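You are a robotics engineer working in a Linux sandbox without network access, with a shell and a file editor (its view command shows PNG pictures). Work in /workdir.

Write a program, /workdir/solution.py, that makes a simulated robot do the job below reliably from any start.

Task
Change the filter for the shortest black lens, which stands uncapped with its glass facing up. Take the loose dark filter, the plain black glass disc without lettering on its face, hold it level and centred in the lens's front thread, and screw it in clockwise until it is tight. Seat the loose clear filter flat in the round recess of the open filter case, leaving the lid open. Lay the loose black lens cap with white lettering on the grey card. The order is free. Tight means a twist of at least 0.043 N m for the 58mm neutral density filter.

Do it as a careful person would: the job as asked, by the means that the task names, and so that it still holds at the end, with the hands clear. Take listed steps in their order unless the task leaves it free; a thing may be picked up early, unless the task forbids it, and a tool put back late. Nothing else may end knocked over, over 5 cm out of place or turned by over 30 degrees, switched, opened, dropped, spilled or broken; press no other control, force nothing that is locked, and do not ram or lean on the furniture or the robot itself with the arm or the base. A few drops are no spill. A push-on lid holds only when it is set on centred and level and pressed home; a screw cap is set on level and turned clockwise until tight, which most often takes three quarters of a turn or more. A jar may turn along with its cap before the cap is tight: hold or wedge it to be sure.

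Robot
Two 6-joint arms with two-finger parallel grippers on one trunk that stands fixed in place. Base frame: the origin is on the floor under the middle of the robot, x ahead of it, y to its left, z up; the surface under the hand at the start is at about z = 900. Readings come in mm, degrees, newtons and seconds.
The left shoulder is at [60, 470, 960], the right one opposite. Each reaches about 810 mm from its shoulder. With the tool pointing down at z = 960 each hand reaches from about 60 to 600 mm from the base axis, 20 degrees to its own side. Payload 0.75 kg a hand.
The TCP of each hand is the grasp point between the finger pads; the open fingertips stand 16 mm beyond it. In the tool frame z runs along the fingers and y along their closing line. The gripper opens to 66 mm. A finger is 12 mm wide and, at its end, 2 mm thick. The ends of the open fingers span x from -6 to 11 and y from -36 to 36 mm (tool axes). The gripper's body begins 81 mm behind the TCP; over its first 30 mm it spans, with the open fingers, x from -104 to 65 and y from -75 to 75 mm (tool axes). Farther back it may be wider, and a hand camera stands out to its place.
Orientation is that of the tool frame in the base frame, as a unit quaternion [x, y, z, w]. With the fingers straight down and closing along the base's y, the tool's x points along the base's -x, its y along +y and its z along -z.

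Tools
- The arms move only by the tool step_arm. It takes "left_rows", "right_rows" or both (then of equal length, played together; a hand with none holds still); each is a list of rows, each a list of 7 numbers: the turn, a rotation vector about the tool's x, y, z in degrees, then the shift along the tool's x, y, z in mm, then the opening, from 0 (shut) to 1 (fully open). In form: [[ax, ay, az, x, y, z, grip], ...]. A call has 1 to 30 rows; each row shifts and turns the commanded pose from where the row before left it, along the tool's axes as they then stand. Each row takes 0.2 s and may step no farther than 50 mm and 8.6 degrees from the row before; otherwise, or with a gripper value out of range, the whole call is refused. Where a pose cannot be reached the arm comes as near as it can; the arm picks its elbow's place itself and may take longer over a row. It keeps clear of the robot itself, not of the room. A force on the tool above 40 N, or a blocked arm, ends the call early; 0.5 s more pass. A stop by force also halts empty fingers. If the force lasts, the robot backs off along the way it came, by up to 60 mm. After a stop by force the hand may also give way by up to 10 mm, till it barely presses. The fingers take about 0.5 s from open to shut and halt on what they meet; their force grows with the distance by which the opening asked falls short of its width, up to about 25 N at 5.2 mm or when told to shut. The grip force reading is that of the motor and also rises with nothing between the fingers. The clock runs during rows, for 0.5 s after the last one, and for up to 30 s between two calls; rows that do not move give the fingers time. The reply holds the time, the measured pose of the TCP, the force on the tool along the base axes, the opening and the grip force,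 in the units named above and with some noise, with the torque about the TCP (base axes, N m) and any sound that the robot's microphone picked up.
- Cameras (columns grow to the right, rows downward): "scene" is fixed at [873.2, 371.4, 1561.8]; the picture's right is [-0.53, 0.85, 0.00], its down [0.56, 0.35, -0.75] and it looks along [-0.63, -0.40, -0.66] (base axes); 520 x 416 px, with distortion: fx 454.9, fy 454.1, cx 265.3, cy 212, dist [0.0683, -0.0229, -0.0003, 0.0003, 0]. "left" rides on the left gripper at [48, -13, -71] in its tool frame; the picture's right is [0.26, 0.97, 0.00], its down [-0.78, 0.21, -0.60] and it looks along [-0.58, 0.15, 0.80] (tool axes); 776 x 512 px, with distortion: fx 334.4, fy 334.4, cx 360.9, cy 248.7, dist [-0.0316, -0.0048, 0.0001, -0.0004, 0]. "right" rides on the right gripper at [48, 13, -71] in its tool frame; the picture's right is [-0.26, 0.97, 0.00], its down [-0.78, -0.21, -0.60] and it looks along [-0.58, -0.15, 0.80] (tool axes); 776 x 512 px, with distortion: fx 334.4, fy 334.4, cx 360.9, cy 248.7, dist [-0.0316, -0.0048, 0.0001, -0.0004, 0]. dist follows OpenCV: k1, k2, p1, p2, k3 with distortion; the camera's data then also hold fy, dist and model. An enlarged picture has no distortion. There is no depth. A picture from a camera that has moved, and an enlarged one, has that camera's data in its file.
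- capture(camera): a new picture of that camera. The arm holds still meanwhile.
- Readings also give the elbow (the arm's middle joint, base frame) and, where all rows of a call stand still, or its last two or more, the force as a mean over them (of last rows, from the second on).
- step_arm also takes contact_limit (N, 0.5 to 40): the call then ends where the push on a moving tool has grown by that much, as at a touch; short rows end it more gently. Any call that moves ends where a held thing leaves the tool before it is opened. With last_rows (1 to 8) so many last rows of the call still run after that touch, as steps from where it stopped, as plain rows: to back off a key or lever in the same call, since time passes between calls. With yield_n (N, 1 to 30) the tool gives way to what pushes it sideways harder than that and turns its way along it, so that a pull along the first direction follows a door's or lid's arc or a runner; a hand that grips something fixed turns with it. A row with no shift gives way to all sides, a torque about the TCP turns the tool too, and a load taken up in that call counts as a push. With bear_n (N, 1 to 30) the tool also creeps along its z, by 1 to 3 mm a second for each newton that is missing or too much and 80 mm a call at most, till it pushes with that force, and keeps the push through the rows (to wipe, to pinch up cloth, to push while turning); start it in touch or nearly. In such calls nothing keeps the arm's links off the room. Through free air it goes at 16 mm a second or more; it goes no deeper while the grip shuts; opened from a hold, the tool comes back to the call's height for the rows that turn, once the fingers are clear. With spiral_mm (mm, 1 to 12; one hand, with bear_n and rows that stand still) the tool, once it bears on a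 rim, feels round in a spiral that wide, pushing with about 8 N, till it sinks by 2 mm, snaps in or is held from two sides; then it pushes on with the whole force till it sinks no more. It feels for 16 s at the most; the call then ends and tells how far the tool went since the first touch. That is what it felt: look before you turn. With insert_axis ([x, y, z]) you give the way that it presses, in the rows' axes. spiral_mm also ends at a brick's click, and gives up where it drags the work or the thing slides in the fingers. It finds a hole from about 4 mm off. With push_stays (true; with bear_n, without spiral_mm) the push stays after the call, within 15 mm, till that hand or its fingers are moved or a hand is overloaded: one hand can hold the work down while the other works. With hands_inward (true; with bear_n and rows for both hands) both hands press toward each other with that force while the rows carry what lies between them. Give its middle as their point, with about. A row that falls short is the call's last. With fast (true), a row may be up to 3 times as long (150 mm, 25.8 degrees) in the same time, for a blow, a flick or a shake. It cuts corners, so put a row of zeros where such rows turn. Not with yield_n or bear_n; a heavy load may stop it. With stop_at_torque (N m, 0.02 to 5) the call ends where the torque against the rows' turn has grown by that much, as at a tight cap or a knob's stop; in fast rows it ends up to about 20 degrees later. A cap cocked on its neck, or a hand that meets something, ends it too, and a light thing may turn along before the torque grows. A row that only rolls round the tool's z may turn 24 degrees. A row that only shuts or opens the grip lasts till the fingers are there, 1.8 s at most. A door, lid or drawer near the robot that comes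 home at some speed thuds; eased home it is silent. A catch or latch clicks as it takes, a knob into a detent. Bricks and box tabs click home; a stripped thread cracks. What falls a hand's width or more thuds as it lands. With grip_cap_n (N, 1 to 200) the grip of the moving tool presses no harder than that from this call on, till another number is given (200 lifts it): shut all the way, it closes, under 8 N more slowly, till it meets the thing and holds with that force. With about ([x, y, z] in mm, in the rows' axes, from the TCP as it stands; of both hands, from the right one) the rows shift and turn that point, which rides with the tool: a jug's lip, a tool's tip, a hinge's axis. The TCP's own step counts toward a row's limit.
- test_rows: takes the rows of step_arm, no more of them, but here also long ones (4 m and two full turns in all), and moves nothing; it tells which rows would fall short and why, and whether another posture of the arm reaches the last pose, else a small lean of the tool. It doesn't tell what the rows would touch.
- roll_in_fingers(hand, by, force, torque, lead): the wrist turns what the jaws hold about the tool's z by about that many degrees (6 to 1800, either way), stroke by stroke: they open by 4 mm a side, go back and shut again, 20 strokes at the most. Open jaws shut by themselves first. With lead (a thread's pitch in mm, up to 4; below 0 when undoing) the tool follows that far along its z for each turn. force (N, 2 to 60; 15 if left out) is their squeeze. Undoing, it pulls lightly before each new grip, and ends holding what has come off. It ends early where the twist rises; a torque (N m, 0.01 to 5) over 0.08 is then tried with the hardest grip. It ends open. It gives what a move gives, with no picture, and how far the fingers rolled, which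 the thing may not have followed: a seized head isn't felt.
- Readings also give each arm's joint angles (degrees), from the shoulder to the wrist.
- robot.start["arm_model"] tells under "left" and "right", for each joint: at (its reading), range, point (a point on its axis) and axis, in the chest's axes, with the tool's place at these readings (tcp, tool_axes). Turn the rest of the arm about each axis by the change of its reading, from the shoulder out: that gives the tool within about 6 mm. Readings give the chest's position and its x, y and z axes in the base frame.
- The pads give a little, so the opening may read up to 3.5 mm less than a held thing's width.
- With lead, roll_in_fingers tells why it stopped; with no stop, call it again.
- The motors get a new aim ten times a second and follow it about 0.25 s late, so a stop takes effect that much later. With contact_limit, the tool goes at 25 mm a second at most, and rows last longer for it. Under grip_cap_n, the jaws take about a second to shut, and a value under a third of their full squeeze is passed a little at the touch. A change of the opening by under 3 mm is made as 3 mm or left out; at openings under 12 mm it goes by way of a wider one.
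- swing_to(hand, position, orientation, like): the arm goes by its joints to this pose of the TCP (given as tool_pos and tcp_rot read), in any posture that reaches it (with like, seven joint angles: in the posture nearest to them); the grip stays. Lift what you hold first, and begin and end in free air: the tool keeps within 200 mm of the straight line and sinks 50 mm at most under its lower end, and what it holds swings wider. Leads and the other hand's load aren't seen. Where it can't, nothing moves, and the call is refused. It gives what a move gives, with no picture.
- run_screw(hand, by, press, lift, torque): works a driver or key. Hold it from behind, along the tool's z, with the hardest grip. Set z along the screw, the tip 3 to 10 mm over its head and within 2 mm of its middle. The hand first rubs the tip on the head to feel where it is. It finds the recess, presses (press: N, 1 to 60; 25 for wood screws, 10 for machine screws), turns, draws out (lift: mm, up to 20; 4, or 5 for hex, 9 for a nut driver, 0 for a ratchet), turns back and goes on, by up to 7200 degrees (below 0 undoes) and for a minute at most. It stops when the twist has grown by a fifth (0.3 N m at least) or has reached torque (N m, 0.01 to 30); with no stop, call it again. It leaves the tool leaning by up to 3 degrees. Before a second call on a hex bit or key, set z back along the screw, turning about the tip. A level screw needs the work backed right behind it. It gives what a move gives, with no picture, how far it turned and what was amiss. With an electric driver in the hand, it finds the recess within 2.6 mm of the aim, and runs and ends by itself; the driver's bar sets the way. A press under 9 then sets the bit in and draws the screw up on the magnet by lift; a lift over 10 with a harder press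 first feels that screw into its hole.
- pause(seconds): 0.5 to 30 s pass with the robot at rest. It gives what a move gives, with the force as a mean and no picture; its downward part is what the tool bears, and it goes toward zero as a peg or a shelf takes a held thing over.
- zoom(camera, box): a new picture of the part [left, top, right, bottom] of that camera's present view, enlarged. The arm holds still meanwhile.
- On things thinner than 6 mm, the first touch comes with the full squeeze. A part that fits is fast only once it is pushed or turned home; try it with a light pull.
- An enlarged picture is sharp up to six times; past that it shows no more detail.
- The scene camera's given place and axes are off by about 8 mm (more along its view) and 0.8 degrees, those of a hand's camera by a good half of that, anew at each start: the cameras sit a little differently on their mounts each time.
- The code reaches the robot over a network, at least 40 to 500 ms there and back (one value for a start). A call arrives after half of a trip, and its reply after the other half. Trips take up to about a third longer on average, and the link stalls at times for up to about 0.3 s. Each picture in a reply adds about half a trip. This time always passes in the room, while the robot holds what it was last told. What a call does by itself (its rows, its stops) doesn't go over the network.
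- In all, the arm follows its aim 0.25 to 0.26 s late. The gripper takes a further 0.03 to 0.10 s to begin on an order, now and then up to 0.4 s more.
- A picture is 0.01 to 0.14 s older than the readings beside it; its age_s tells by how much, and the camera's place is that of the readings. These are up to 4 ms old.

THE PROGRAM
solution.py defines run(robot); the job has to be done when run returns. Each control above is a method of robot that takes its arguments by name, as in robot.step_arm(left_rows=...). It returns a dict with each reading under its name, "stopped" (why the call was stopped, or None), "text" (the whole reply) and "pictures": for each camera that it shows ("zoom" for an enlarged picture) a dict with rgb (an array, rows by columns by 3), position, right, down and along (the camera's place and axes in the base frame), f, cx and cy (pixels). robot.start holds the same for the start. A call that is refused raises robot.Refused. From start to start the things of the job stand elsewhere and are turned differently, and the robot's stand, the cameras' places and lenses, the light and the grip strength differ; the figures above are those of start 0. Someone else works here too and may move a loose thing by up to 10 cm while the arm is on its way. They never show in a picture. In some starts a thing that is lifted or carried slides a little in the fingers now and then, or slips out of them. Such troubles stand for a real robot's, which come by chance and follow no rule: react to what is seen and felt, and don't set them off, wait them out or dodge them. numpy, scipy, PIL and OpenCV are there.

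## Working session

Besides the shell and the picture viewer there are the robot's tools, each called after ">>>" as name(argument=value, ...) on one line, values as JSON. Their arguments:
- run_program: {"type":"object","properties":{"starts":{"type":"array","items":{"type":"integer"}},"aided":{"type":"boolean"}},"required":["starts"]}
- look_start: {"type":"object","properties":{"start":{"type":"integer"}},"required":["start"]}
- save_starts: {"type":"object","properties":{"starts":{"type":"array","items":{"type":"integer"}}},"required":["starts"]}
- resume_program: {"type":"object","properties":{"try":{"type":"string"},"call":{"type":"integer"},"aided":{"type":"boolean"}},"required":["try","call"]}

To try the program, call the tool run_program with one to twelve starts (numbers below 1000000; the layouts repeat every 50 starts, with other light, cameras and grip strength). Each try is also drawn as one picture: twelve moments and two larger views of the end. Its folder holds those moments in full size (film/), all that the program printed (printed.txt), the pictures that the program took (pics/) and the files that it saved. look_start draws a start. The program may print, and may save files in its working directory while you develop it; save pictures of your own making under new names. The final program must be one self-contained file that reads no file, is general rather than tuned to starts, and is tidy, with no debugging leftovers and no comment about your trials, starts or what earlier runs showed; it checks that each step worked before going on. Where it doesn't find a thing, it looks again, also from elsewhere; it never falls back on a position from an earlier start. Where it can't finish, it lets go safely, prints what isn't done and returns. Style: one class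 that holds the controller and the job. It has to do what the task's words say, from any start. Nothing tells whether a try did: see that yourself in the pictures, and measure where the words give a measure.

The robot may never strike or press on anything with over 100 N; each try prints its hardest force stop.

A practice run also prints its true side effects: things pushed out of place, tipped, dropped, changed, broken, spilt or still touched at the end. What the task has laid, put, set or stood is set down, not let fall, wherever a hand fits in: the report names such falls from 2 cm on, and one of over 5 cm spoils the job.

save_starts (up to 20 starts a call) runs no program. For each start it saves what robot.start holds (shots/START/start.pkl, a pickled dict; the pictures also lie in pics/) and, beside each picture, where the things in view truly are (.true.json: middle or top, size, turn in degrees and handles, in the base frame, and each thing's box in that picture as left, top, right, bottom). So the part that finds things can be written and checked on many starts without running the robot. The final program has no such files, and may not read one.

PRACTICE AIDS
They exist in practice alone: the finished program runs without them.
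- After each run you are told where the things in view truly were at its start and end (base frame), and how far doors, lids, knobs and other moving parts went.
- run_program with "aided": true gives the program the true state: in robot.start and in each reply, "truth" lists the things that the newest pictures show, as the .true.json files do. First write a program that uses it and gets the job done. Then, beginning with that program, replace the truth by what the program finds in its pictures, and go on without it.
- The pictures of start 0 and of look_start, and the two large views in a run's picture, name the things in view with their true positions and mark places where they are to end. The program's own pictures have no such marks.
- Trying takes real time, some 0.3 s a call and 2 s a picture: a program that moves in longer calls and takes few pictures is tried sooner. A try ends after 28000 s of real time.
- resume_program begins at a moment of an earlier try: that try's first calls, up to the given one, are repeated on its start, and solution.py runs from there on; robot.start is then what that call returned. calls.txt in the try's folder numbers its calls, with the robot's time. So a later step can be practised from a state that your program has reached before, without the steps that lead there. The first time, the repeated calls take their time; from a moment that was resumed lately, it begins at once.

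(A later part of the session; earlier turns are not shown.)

>>> run_program(starts=[1,3,4,6,8,9,10,11,12,47], aided=true)

```text
start 1: the program ran to its end; ended at 675 s after 321 calls; force stops 0; side effects: none; picture: runs/031_start1/film.png
truly, at the start (base frame, mm): standard prime lens middle [380.0, -20.0, 936.0], turned -90.0 degrees; 58mm UV filter middle [385.0, 171.0, 903.0], turned 97.0 degrees; 58mm UV filter case top [462.0, 399.0, 903.0], turned -87.0 degrees; standard prime front cap middle [306.0, -247.0, 904.0], turned -46.0 degrees; plastic grey card middle [597.0, 111.0, 901.0], turned -69.0 degrees; standard lens focus ring middle [380.0, -20.0, 949.0], turned to 0.0 degrees (shut 0.0, open 110.0); standard prime rear cap middle [380.0, -20.0, 907.0], turned -90.0 degrees; 58mm neutral density filter middle [450.0, -120.0, 903.0], turned -90.0 degrees; 58mm UV filter case lid middle [383.0, 395.0, 905.0], turned to 175.0 degrees (shut 0.0, open 175.0); 58mm UV filter case middle [462.0, 399.0, 904.0], turned -87.0 degrees; 58mm neutral density filter case lid middle [650.0, -127.0, 922.0], turned to -0.0 degrees (shut 0.0, open 175.0); 58mm neutral density filter case middle [652.0, -126.0, 913.0], turned -71.0 degrees
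truly, at the end (base frame, mm): standard prime lens middle [360.0, -45.0, 936.0], turned -115.0 degrees; 58mm UV filter middle [462.0, 399.0, 907.0], turned 130.0 degrees; 58mm UV filter case top [462.0, 399.0, 903.0], turned -87.0 degrees; standard prime front cap middle [597.0, 111.0, 906.0], turned -23.0 degrees; plastic grey card middle [597.0, 111.0, 901.0], turned -68.0 degrees; 58mm UV filter case lid middle [383.0, 395.0, 905.0], turned to 175.0 degrees (shut 0.0, open 175.0); 58mm UV filter case middle [462.0, 399.0, 904.0], turned -87.0 degrees
truly, parts that move: standard lens focus ring turns from 0 (shut) to 110 (open) degrees: 0 at the start, 0 to 0 on the way, 0 at the end; 58mm UV filter case lid turns from 0 (shut) to 175 (open) degrees: 175 at the start, 175 to 175 on the way, 175 at the end; 58mm neutral density filter case lid turns from 0 (shut) to 175 (open) degrees: -0 at the start, -0 to -0 on the way, -0 at the end; 58mm polarizing filter case lid turns from 0 (shut) to 175 (open) degrees: -0 at the start, -0 to -0 on the way, -0 at the end; 58mm polarizer ring turns from 0 (shut) to 360 (open) degrees: 0 at the start, 0 to 0 on the way, 0 at the end; 82mm UV filter case lid turns from 0 (shut) to 175 (open) degrees: -0 at the start, -0 to -0 on the way, -0 at the end; 77mm polarizing filter case lid turns from 0 (shut) to 175 (open) degrees: -0 at the start, -0 to -0 on the way, -0 at the end; 77mm polarizer ring turns from 0 (shut) to 360 (open) degrees: -0 at the start, -0 to -0 on the way, -0 at the end
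Trying to lay the cap on the card: a thing isn't where it was expected

start 3: the program ran to its end; ended at 520 s after 298 calls; force stops 0; side effects: none; picture: runs/031_start3/film.png
truly, at the start (base frame, mm): standard prime lens middle [380.0, -20.0, 936.0], turned -90.0 degrees; 58mm UV filter middle [401.0, 170.0, 903.0], turned 72.0 degrees; 58mm UV filter case top [439.0, 380.0, 903.0], turned -30.0 degrees; standard prime front cap middle [331.0, -284.0, 904.0], turned 57.0 degrees; plastic grey card middle [574.0, 137.0, 901.0], turned 121.0 degrees; standard lens focus ring middle [380.0, -20.0, 949.0], turned to 0.0 degrees (shut 0.0, open 110.0); standard prime rear cap middle [380.0, -20.0, 907.0], turned -90.0 degrees; 58mm neutral density filter middle [450.0, -120.0, 903.0], turned -90.0 degrees; 58mm UV filter case lid middle [399.0, 312.0, 905.0], turned to 175.0 degrees (shut 0.0, open 175.0); 58mm UV filter case middle [439.0, 380.0, 904.0], turned -30.0 degrees; 58mm neutral density filter case lid middle [650.0, -127.0, 922.0], turned to -0.0 degrees (shut 0.0, open 175.0); 58mm neutral density filter case middle [652.0, -127.0, 913.0], turned -71.0 degrees
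truly, at the end (base frame, mm): standard prime lens middle [361.0, -45.0, 936.0], turned -139.0 degrees; 58mm UV filter middle [440.0, 380.0, 907.0], turned 100.0 degrees; 58mm UV filter case top [439.0, 380.0, 903.0], turned -30.0 degrees; standard prime front cap middle [572.0, 136.0, 906.0], turned 46.0 degrees; plastic grey card middle [574.0, 137.0, 901.0], turned 121.0 degrees; 58mm UV filter case middle [439.0, 380.0, 904.0], turned -30.0 degrees; 58mm UV filter case lid middle [399.0, 312.0, 905.0], turned to 175.0 degrees (shut 0.0, open 175.0)
truly, parts that move: standard lens focus ring turns from 0 (shut) to 110 (open) degrees: 0 at the start, 0 to 0 on the way, 0 at the end; 58mm UV filter case lid turns from 0 (shut) to 175 (open) degrees: 175 at the start, 175 to 175 on the way, 175 at the end; 58mm neutral density filter case lid turns from 0 (shut) to 175 (open) degrees: -0 at the start, -0 to -0 on the way, -0 at the end; 58mm polarizing filter case lid turns from 0 (shut) to 175 (open) degrees: -0 at the start, -0 to -0 on the way, -0 at the end; 58mm polarizer ring turns from 0 (shut) to 360 (open) degrees: 0 at the start, 0 to 0 on the way, 0 at the end; 82mm UV filter case lid turns from 0 (shut) to 175 (open) degrees: -0 at the start, -0 to -0 on the way, -0 at the end; standard prime focus switch slides from 0 (shut) to 4 (open) mm: 0 at the start, 0 to 0 on the way, 0 at the end; 77mm polarizing filter case lid turns from 0 (shut) to 175 (open) degrees: -0 at the start, -0 to -0 on the way, -0 at the end

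start 4: the program ran to its end; ended at 443 s after 264 calls; force stops 0; side effects: none; picture: runs/031_start4/film.png
truly, at the start (base frame, mm): standard prime lens middle [380.0, -120.0, 936.0], turned -90.0 degrees; 58mm UV filter middle [396.0, 100.0, 903.0], turned 90.0 degrees; 58mm UV filter case top [348.0, 220.0, 903.0], turned 101.0 degrees; standard prime front cap middle [283.0, -305.0, 904.0], turned 174.0 degrees; plastic grey card middle [399.0, 2.0, 901.0], turned -166.0 degrees; standard lens focus ring middle [380.0, -120.0, 949.0], turned to 0.0 degrees (shut 0.0, open 110.0); standard prime rear cap middle [380.0, -120.0, 907.0], turned -90.0 degrees; 58mm neutral density filter middle [450.0, -220.0, 903.0], turned -90.0 degrees; 58mm UV filter case middle [348.0, 220.0, 904.0], turned 101.0 degrees; 58mm UV filter case lid middle [425.0, 234.0, 905.0], turned to 175.0 degrees (shut 0.0, open 175.0); 58mm neutral density filter case lid middle [650.0, -227.0, 922.0], turned to -0.0 degrees (shut 0.0, open 175.0); 58mm neutral density filter case middle [652.0, -226.0, 913.0], turned -71.0 degrees
truly, at the end (base frame, mm): standard prime lens middle [378.0, -121.0, 936.0], turned -119.0 degrees; 58mm UV filter middle [348.0, 220.0, 907.0], turned 97.0 degrees; 58mm UV filter case top [348.0, 220.0, 903.0], turned 101.0 degrees; standard prime front cap middle [400.0, 2.0, 906.0], turned 162.0 degrees; plastic grey card middle [399.0, 2.0, 901.0], turned -166.0 degrees; 58mm UV filter case middle [348.0, 220.0, 904.0], turned 101.0 degrees; 58mm UV filter case lid middle [425.0, 234.0, 905.0], turned to 175.0 degrees (shut 0.0, open 175.0); standard prime focus switch middle [364.0, -156.0, 931.0], slid to 0.0 (shut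 0.0, open 4.0); 58mm neutral density filter middle [378.0, -121.0, 965.0], turned -2.0 degrees; standard lens focus ring middle [378.0, -121.0, 949.0], turned to 0.0 degrees (shut 0.0, open 110.0); standard prime rear cap middle [378.0, -121.0, 907.0], turned -119.0 degrees
truly, parts that move: standard lens focus ring turns from 0 (shut) to 110 (open) degrees: 0 at the start, 0 to 0 on the way, 0 at the end; 58mm UV filter case lid turns from 0 (shut) to 175 (open) degrees: 175 at the start, 175 to 175 on the way, 175 at the end; 58mm neutral density filter case lid turns from 0 (shut) to 175 (open) degrees: -0 at the start, -0 to -0 on the way, -0 at the end; 58mm polarizing filter case lid turns from 0 (shut) to 175 (open) degrees: -0 at the start, -0 to -0 on the way, -0 at the end; 58mm polarizer ring turns from 0 (shut) to 360 (open) degrees: 0 at the start, 0 to 0 on the way, 0 at the end; 82mm UV filter case lid turns from 0 (shut) to 175 (open) degrees: -0 at the start, -0 to -0 on the way, -0 at the end; 77mm polarizing filter case lid turns from 0 (shut) to 175 (open) degrees: -0 at the start, -0 to -0 on the way, -0 at the end; 77mm polarizer ring turns from 0 (shut) to 360 (open) degrees: -0 at the start, -0 to -0 on the way, -0 at the end

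start 6: the program ran to its end; ended at 590 s after 311 calls; force stops 0; side effects: none; picture: runs/031_start6/film.png
truly, at the start (base frame, mm): standard prime lens middle [380.0, -120.0, 936.0], turned -90.0 degrees; 58mm UV filter middle [386.0, 68.0, 903.0], turned 127.0 degrees; 58mm UV filter case top [473.0, 218.0, 903.0], turned 10.0 degrees; standard prime front cap middle [451.0, -327.0, 904.0], turned 140.0 degrees; plastic grey card middle [522.0, 65.0, 901.0], turned -106.0 degrees; standard lens focus ring middle [380.0, -120.0, 949.0], turned to 0.0 degrees (shut 0.0, open 110.0); standard prime rear cap middle [380.0, -120.0, 907.0], turned -90.0 degrees; 58mm UV filter case lid middle [486.0, 140.0, 905.0], turned to 175.0 degrees (shut 0.0, open 175.0); 58mm UV filter case middle [473.0, 218.0, 904.0], turned 10.0 degrees; 58mm neutral density filter middle [450.0, -220.0, 903.0], turned -90.0 degrees
truly, at the end (base frame, mm): standard prime lens middle [377.0, -121.0, 936.0], turned -139.0 degrees; 58mm UV filter middle [474.0, 217.0, 907.0], turned 147.0 degrees; 58mm UV filter case top [473.0, 218.0, 903.0], turned 10.0 degrees; standard prime front cap middle [521.0, 65.0, 906.0], turned -151.0 degrees; plastic grey card middle [522.0, 65.0, 901.0], turned -106.0 degrees; standard prime focus switch middle [352.0, -150.0, 931.0], slid to 0.0 (shut 0.0, open 4.0); 58mm UV filter case middle [473.0, 218.0, 904.0], turned 10.0 degrees; 58mm neutral density filter middle [377.0, -121.0, 965.0], turned -20.0 degrees; standard lens focus ring middle [377.0, -121.0, 949.0], turned to 0.0 degrees (shut 0.0, open 110.0); standard prime rear cap middle [377.0, -121.0, 907.0], turned -139.0 degrees
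truly, parts that move: standard lens focus ring turns from 0 (shut) to 110 (open) degrees: 0 at the start, 0 to 0 on the way, 0 at the end; 58mm UV filter case lid turns from 0 (shut) to 175 (open) degrees: 175 at the start, 175 to 175 on the way, 175 at the end; 58mm polarizing filter case lid turns from 0 (shut) to 175 (open) degrees: -0 at the start, -0 to -0 on the way, -0 at the end; 58mm polarizer ring turns from 0 (shut) to 360 (open) degrees: 0 at the start, 0 to 0 on the way, 0 at the end; 82mm UV filter case lid turns from 0 (shut) to 175 (open) degrees: -0 at the start, -0 to -0 on the way, -0 at the end; 58mm neutral density filter case lid turns from 0 (shut) to 175 (open) degrees: -0 at the start, -0 to -0 on the way, -0 at the end; 77mm polarizing filter case lid turns from 0 (shut) to 175 (open) degrees: -0 at the start, -0 to -0 on the way, -0 at the end; 77mm polarizer ring turns from 0 (shut) to 360 (open) degrees: -0 at the start, -0 to -0 on the way, -0 at the end

start 8: the program ran to its end; ended at 636 s after 363 calls; force stops 3, the hardest at 40 N; side effects: none; picture: runs/031_start8/film.png
truly, at the start (base frame, mm): standard prime lens middle [380.0, -20.0, 936.0], turned -90.0 degrees; 58mm UV filter middle [396.0, 156.0, 903.0], turned -70.0 degrees; 58mm UV filter case top [396.0, 279.0, 903.0], turned -55.0 degrees; standard prime front cap middle [430.0, -222.0, 904.0], turned 78.0 degrees; plastic grey card middle [592.0, 153.0, 901.0], turned -138.0 degrees; standard lens focus ring middle [380.0, -20.0, 949.0], turned to 0.0 degrees (shut 0.0, open 110.0); 58mm UV filter case lid middle [331.0, 234.0, 905.0], turned to 175.0 degrees (shut 0.0, open 175.0); standard prime rear cap middle [380.0, -20.0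, 907.0], turned -90.0 degrees; 58mm UV filter case middle [396.0, 279.0, 904.0], turned -55.0 degrees; 58mm neutral density filter middle [450.0, -120.0, 903.0], turned -90.0 degrees; 58mm neutral density filter case lid middle [650.0, -127.0, 922.0], turned to -0.0 degrees (shut 0.0, open 175.0); 58mm neutral density filter case middle [652.0, -127.0, 913.0], turned -71.0 degrees
truly, at the end (base frame, mm): standard prime lens middle [361.0, -47.0, 936.0], turned -146.0 degrees; 58mm UV filter middle [397.0, 279.0, 907.0], turned 42.0 degrees; 58mm UV filter case top [396.0, 279.0, 903.0], turned -55.0 degrees; standard prime front cap middle [592.0, 154.0, 906.0], turned 69.0 degrees; plastic grey card middle [592.0, 153.0, 901.0], turned -138.0 degrees; 58mm UV filter case middle [396.0, 279.0, 904.0], turned -55.0 degrees; 58mm UV filter case lid middle [331.0, 234.0, 905.0], turned to 175.0 degrees (shut 0.0, open 175.0)
truly, parts that move: standard lens focus ring turns from 0 (shut) to 110 (open) degrees: 0 at the start, 0 to 0 on the way, 0 at the end; 58mm UV filter case lid turns from 0 (shut) to 175 (open) degrees: 175 at the start, 175 to 175 on the way, 175 at the end; 58mm neutral density filter case lid turns from 0 (shut) to 175 (open) degrees: -0 at the start, -0 to -0 on the way, -0 at the end; 58mm polarizing filter case lid turns from 0 (shut) to 175 (open) degrees: -0 at the start, -0 to -0 on the way, -0 at the end; 58mm polarizer ring turns from 0 (shut) to 360 (open) degrees: 0 at the start, 0 to 0 on the way, 0 at the end; 82mm UV filter case lid turns from 0 (shut) to 175 (open) degrees: -0 at the start, -0 to -0 on the way, -0 at the end; 77mm polarizing filter case lid turns from 0 (shut) to 175 (open) degrees: -0 at the start, -0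 to -0 on the way, -0 at the end; 77mm polarizer ring turns from 0 (shut) to 360 (open) degrees: -0 at the start, -0 to -0 on the way, -0 at the end
Trying to lay the cap on the card: the cap has slipped out

start 9: the program ran to its end; ended at 630 s after 338 calls; force stops 0; side effects: none; picture: runs/031_start9/film.png
truly, at the start (base frame, mm): standard prime lens middle [380.0, -120.0, 936.0], turned -90.0 degrees; 58mm UV filter middle [407.0, 65.0, 903.0], turned -121.0 degrees; 58mm UV filter case top [352.0, 237.0, 903.0], turned -91.0 degrees; standard prime front cap middle [290.0, -253.0, 904.0], turned -120.0 degrees; plastic grey card middle [513.0, -56.0, 901.0], turned 13.0 degrees; standard lens focus ring middle [380.0, -120.0, 949.0], turned to 0.0 degrees (shut 0.0, open 110.0); standard prime rear cap middle [380.0, -120.0, 907.0], turned -90.0 degrees; 58mm neutral density filter middle [450.0, -220.0, 903.0], turned -90.0 degrees; 58mm UV filter case lid middle [273.0, 238.0, 905.0], turned to 175.0 degrees (shut 0.0, open 175.0); 58mm UV filter case middle [352.0, 237.0, 904.0], turned -91.0 degrees; 58mm neutral density filter case lid middle [650.0, -227.0, 922.0], turned to -0.0 degrees (shut 0.0, open 175.0); 58mm neutral density filter case middle [652.0, -226.0, 913.0], turned -71.0 degrees; 77mm polarizing filter case lid middle [711.0, -205.0, 923.0], turned to -0.0 degrees (shut 0.0, open 175.0); 77mm polarizer ring middle [711.0, -205.0, 920.0], turned to -0.0 degrees (shut 0.0, open 360.0); 77mm polarizing filter middle [712.0, -205.0, 916.0], turned -56.0 degrees
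truly, at the end (base frame, mm): standard prime lens middle [378.0, -122.0, 936.0], turned -109.0 degrees; 58mm UV filter middle [352.0, 237.0, 907.0], turned -109.0 degrees; 58mm UV filter case top [352.0, 237.0, 903.0], turned -91.0 degrees; standard prime front cap middle [514.0, -56.0, 906.0], turned -130.0 degrees; plastic grey card middle [513.0, -56.0, 901.0], turned 13.0 degrees; 58mm UV filter case lid middle [273.0, 238.0, 905.0], turned to 175.0 degrees (shut 0.0, open 175.0); 58mm UV filter case middle [352.0, 237.0, 904.0], turned -91.0 degrees; standard prime focus switch middle [370.0, -159.0, 931.0], slid to 0.0 (shut 0.0, open 4.0); 58mm neutral density filter middle [378.0, -122.0, 965.0], turned 10.0 degrees; standard lens focus ring middle [378.0, -122.0, 949.0], turned to 0.0 degrees (shut 0.0, open 110.0); standard prime rear cap middle [378.0, -122.0, 907.0], turned -109.0 degrees
truly, parts that move: standard lens focus ring turns from 0 (shut) to 110 (open) degrees: 0 at the start, 0 to 0 on the way, 0 at the end; 58mm UV filter case lid turns from 0 (shut) to 175 (open) degrees: 175 at the start, 175 to 175 on the way, 175 at the end; 58mm neutral density filter case lid turns from 0 (shut) to 175 (open) degrees: -0 at the start, -0 to -0 on the way, -0 at the end; 77mm polarizing filter case lid turns from 0 (shut) to 175 (open) degrees: -0 at the start, -0 to -0 on the way, -0 at the end; 77mm polarizer ring turns from 0 (shut) to 360 (open) degrees: -0 at the start, -0 to -0 on the way, -0 at the end; 58mm polarizing filter case lid turns from 0 (shut) to 175 (open) degrees: -0 at the start, -0 to -0 on the way, -0 at the end; 58mm polarizer ring turns from 0 (shut) to 360 (open) degrees: 0 at the start, 0 to 0 on the way, 0 at the end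; 82mm UV filter case lid turns from 0 (shut) to 175 (open) degrees: -0 at the start, -0 to -0 on the way, -0 at the end
Trying to lay the cap on the card: a thing isn't where it was expected
Trying to lay the cap on the card: the cap has slipped out
Trying to seat the clear filter in the case: the clear has slipped out

start 10: the program ran to its end; ended at 1027 s after 568 calls; force stops 0; side effects: none; picture: runs/031_start10/film.png
truly, at the start (base frame, mm): standard prime lens middle [430.0, -120.0, 936.0], turned -90.0 degrees; 58mm UV filter middle [435.0, 77.0, 903.0], turned 48.0 degrees; 58mm UV filter case top [474.0, 298.0, 903.0], turned -61.0 degrees; standard prime front cap middle [325.0, -225.0, 904.0], turned -91.0 degrees; plastic grey card middle [575.0, 98.0, 901.0], turned 118.0 degrees; standard lens focus ring middle [430.0, -120.0, 949.0], turned to 0.0 degrees (shut 0.0, open 110.0); standard prime rear cap middle [430.0, -120.0, 907.0], turned -90.0 degrees; 58mm UV filter case lid middle [405.0, 260.0, 905.0], turned to 175.0 degrees (shut 0.0, open 175.0); 58mm neutral density filter middle [500.0, -220.0, 903.0], turned -90.0 degrees; 58mm UV filter case middle [474.0, 298.0, 904.0], turned -61.0 degrees
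truly, at the end (base frame, mm): standard prime lens middle [426.0, -120.0, 936.0], turned -108.0 degrees; 58mm UV filter middle [467.0, 302.0, 910.0], turned 89.0 degrees; 58mm UV filter case top [476.0, 299.0, 903.0], turned -63.0 degrees; standard prime front cap middle [575.0, 97.0, 906.0], turned -53.0 degrees; plastic grey card middle [575.0, 98.0, 901.0], turned 118.0 degrees; 58mm UV filter case lid middle [406.0, 263.0, 905.0], turned to 175.0 degrees (shut 0.0, open 175.0); 58mm UV filter case middle [476.0, 299.0, 904.0], turned -63.0 degrees; standard prime focus switch middle [419.0, -157.0, 931.0], slid to 0.0 (shut 0.0, open 4.0); 58mm neutral density filter middle [426.0, -120.0, 965.0], turned 13.0 degrees; standard lens focus ring middle [426.0, -120.0, 949.0], turned to 0.0 degrees (shut 0.0, open 110.0); standard prime rear cap middle [426.0, -120.0, 907.0], turned -108.0 degrees
truly, parts that move: standard lens focus ring turns from 0 (shut) to 110 (open) degrees: 0 at the start, 0 to 0 on the way, 0 at the end; 58mm UV filter case lid turns from 0 (shut) to 175 (open) degrees: 175 at the start, 175 to 175 on the way, 175 at the end; 58mm polarizing filter case lid turns from 0 (shut) to 175 (open) degrees: -0 at the start, -0 to -0 on the way, -0 at the end; 58mm polarizer ring turns from 0 (shut) to 360 (open) degrees: 0 at the start, 0 to 0 on the way, 0 at the end; 58mm neutral density filter case lid turns from 0 (shut) to 175 (open) degrees: -0 at the start, -0 to -0 on the way, -0 at the end; 77mm polarizing filter case lid turns from 0 (shut) to 175 (open) degrees: -0 at the start, -0 to -0 on the way, -0 at the end; 77mm polarizer ring turns from 0 (shut) to 360 (open) degrees: -0 at the start, -0 to -0 on the way, -0 at the end; 77mm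 UV filter case lid turns from 0 (shut) to 175 (open) degrees: -0 at the start, -0 to -0 on the way, -0 at the end
Trying to seat the clear filter in the case: the left arm doesn't come to rest
Trying to seat the clear filter in the case: the clear isn't to be found
Trying to seat the clear filter in the case: the clear isn't to be found
Trying to seat the clear filter in the case: the clear isn't to be found
Trying to seat the clear filter in the case: the clear isn't to be found
Trying to seat the clear filter in the case: the clear isn't to be found
Not done: seat the clear filter in the case

start 11: the program ran to its end; ended at 517 s after 301 calls; force stops 0; side effects: none; picture: runs/031_start11/film.png
truly, at the start (base frame, mm): standard prime lens middle [430.0, -120.0, 936.0], turned -90.0 degrees; 58mm UV filter middle [424.0, 84.0, 903.0], turned 81.0 degrees; 58mm UV filter case top [500.0, 255.0, 903.0], turned 10.0 degrees; standard prime front cap middle [525.0, -309.0, 904.0], turned -1.0 degrees; plastic grey card middle [592.0, 94.0, 901.0], turned -161.0 degrees; standard lens focus ring middle [430.0, -120.0, 949.0], turned to 0.0 degrees (shut 0.0, open 110.0); standard prime rear cap middle [430.0, -120.0, 907.0], turned -90.0 degrees; 58mm neutral density filter middle [500.0, -220.0, 903.0], turned -90.0 degrees; 58mm UV filter case lid middle [514.0, 177.0, 905.0], turned to 175.0 degrees (shut 0.0, open 175.0); 58mm UV filter case middle [500.0, 255.0, 904.0], turned 10.0 degrees
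truly, at the end (base frame, mm): standard prime lens middle [429.0, -120.0, 936.0], turned -119.0 degrees; 58mm UV filter middle [500.0, 255.0, 907.0], turned 102.0 degrees; 58mm UV filter case top [500.0, 255.0, 903.0], turned 10.0 degrees; standard prime front cap middle [591.0, 96.0, 906.0], turned 111.0 degrees; plastic grey card middle [592.0, 94.0, 901.0], turned -161.0 degrees; 58mm UV filter case middle [500.0, 255.0, 904.0], turned 10.0 degrees; standard prime focus switch middle [415.0, -155.0, 931.0], slid to 0.0 (shut 0.0, open 4.0); 58mm neutral density filter middle [429.0, -120.0, 965.0], turned 1.0 degrees; standard lens focus ring middle [429.0, -120.0, 949.0], turned to 0.0 degrees (shut 0.0, open 110.0)
truly, parts that move: standard lens focus ring turns from 0 (shut) to 110 (open) degrees: 0 at the start, 0 to 0 on the way, 0 at the end; 58mm UV filter case lid turns from 0 (shut) to 175 (open) degrees: 175 at the start, 175 to 175 on the way, 175 at the end; 58mm polarizing filter case lid turns from 0 (shut) to 175 (open) degrees: -0 at the start, -0 to -0 on the way, -0 at the end; 58mm polarizer ring turns from 0 (shut) to 360 (open) degrees: 0 at the start, 0 to 0 on the way, 0 at the end; 82mm UV filter case lid turns from 0 (shut) to 175 (open) degrees: -0 at the start, -0 to -0 on the way, -0 at the end; 58mm neutral density filter case lid turns from 0 (shut) to 175 (open) degrees: -0 at the start, -0 to -0 on the way, -0 at the end; 77mm polarizing filter case lid turns from 0 (shut) to 175 (open) degrees: -0 at the start, -0 to -0 on the way, -0 at the end; 77mm polarizer ring turns from 0 (shut) to 360 (open) degrees: -0 at the start, -0 to -0 on the way, -0 at the end

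start 12: the program ran to its end; ended at 576 s after 287 calls; force stops 0; side effects: none; picture: runs/031_start12/film.png
truly, at the start (base frame, mm): standard prime lens middle [380.0, -120.0, 936.0], turned -90.0 degrees; 58mm UV filter middle [372.0, 83.0, 903.0], turned -47.0 degrees; 58mm UV filter case top [490.0, 115.0, 903.0], turned 23.0 degrees; standard prime front cap middle [280.0, -238.0, 904.0], turned 73.0 degrees; plastic grey card middle [530.0, -56.0, 901.0], turned -155.0 degrees; standard lens focus ring middle [380.0, -120.0, 949.0], turned to 0.0 degrees (shut 0.0, open 110.0); standard prime rear cap middle [380.0, -120.0, 907.0], turned -90.0 degrees; 58mm neutral density filter middle [450.0, -220.0, 903.0], turned -90.0 degrees; 58mm UV filter case middle [490.0, 115.0, 904.0], turned 23.0 degrees; 58mm UV filter case lid middle [521.0, 43.0, 905.0], turned to 175.0 degrees (shut 0.0, open 175.0); 58mm neutral density filter case lid middle [650.0, -227.0, 922.0], turned to -0.0 degrees (shut 0.0, open 175.0); 58mm neutral density filter case middle [652.0, -226.0, 913.0], turned -71.0 degrees
truly, at the end (base frame, mm): standard prime lens middle [379.0, -120.0, 936.0], turned -119.0 degrees; 58mm UV filter middle [490.0, 115.0, 907.0], turned 69.0 degrees; 58mm UV filter case top [490.0, 115.0, 903.0], turned 23.0 degrees; standard prime front cap middle [531.0, -56.0, 906.0], turned 60.0 degrees; plastic grey card middle [530.0, -56.0, 901.0], turned -155.0 degrees; standard prime focus switch middle [365.0, -155.0, 931.0], slid to 0.0 (shut 0.0, open 4.0); 58mm neutral density filter middle [379.0, -120.0, 965.0], turned -2.0 degrees; standard lens focus ring middle [379.0, -120.0, 949.0], turned to 0.0 degrees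 (shut 0.0, open 110.0); standard prime rear cap middle [379.0, -120.0, 907.0], turned -119.0 degrees
truly, parts that move: standard lens focus ring turns from 0 (shut) to 110 (open) degrees: 0 at the start, 0 to 0 on the way, 0 at the end; 58mm UV filter case lid turns from 0 (shut) to 175 (open) degrees: 175 at the start, 175 to 175 on the way, 175 at the end; 58mm neutral density filter case lid turns from 0 (shut) to 175 (open) degrees: -0 at the start, -0 to -0 on the way, -0 at the end; 58mm polarizing filter case lid turns from 0 (shut) to 175 (open) degrees: -0 at the start, -0 to -0 on the way, -0 at the end; 82mm UV filter case lid turns from 0 (shut) to 175 (open) degrees: -0 at the start, -0 to -0 on the way, -0 at the end; 58mm polarizer ring turns from 0 (shut) to 360 (open) degrees: 0 at the start, 0 to 0 on the way, 0 at the end; 77mm polarizing filter case lid turns from 0 (shut) to 175 (open) degrees: -0 at the start, -0 to -0 on the way, -0 at the end; 77mm polarizer ring turns from 0 (shut) to 360 (open) degrees: -0 at the start, -0 to -0 on the way, -0 at the end
Trying to lay the cap on the card: a thing isn't where it was expected

start 47: the program ran to its end; ended at 443 s after 260 calls; force stops 0; side effects: none; picture: runs/031_start47/film.png
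truly, at the start (base frame, mm): standard prime lens middle [380.0, -120.0, 936.0], turned -90.0 degrees; 58mm UV filter middle [372.0, 105.0, 903.0], turned -152.0 degrees; 58mm UV filter case top [496.0, 100.0, 903.0], turned 66.0 degrees; standard prime front cap middle [353.0, -225.0, 904.0], turned 29.0 degrees; plastic grey card middle [500.0, -41.0, 901.0], turned -112.0 degrees; standard lens focus ring middle [380.0, -120.0, 949.0], turned to 0.0 degrees (shut 0.0, open 110.0); standard prime rear cap middle [380.0, -120.0, 907.0], turned -90.0 degrees; 58mm neutral density filter middle [450.0, -220.0, 903.0], turned -90.0 degrees; 58mm UV filter case middle [496.0, 100.0, 904.0], turned 66.0 degrees; 58mm UV filter case lid middle [568.0, 68.0, 905.0], turned to 175.0 degrees (shut 0.0, open 175.0); 58mm neutral density filter case lid middle [650.0, -227.0, 922.0], turned to -0.0 degrees (shut 0.0, open 175.0); 58mm neutral density filter case middle [652.0, -227.0, 913.0], turned -71.0 degrees
truly, at the end (base frame, mm): standard prime lens middle [379.0, -120.0, 936.0], turned -120.0 degrees; 58mm UV filter middle [495.0, 103.0, 907.0], turned -141.0 degrees; 58mm UV filter case top [494.0, 103.0, 903.0], turned 71.0 degrees; standard prime front cap middle [500.0, -42.0, 906.0], turned 66.0 degrees; plastic grey card middle [500.0, -41.0, 901.0], turned -112.0 degrees; standard prime focus switch middle [365.0, -155.0, 931.0], slid to 0.0 (shut 0.0, open 4.0); 58mm neutral density filter middle [379.0, -120.0, 965.0], turned -3.0 degrees; standard lens focus ring middle [379.0, -120.0, 949.0], turned to 0.0 degrees (shut 0.0, open 110.0); standard prime rear cap middle [379.0, -120.0, 907.0], turned -120.0 degrees
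truly, parts that move: standard lens focus ring turns from 0 (shut) to 110 (open) degrees: 0 at the start, 0 to 0 on the way, 0 at the end; 58mm UV filter case lid turns from 0 (shut) to 175 (open) degrees: 175 at the start, 175 to 175 on the way, 175 at the end; 58mm neutral density filter case lid turns from 0 (shut) to 175 (open) degrees: -0 at the start, -0 to -0 on the way, -0 at the end; 58mm polarizing filter case lid turns from 0 (shut) to 175 (open) degrees: -0 at the start, -0 to -0 on the way, -0 at the end; 58mm polarizer ring turns from 0 (shut) to 360 (open) degrees: 0 at the start, 0 to 0 on the way, 0 at the end; 82mm UV filter case lid turns from 0 (shut) to 175 (open) degrees: -0 at the start, -0 to -0 on the way, -0 at the end; 77mm polarizing filter case lid turns from 0 (shut) to 175 (open) degrees: -0 at the start, -0 to -0 on the way, -0 at the end; 77mm polarizer ring turns from 0 (shut) to 360 (open) degrees: -0 at the start, -0 to -0 on the way, -0 at the end
```

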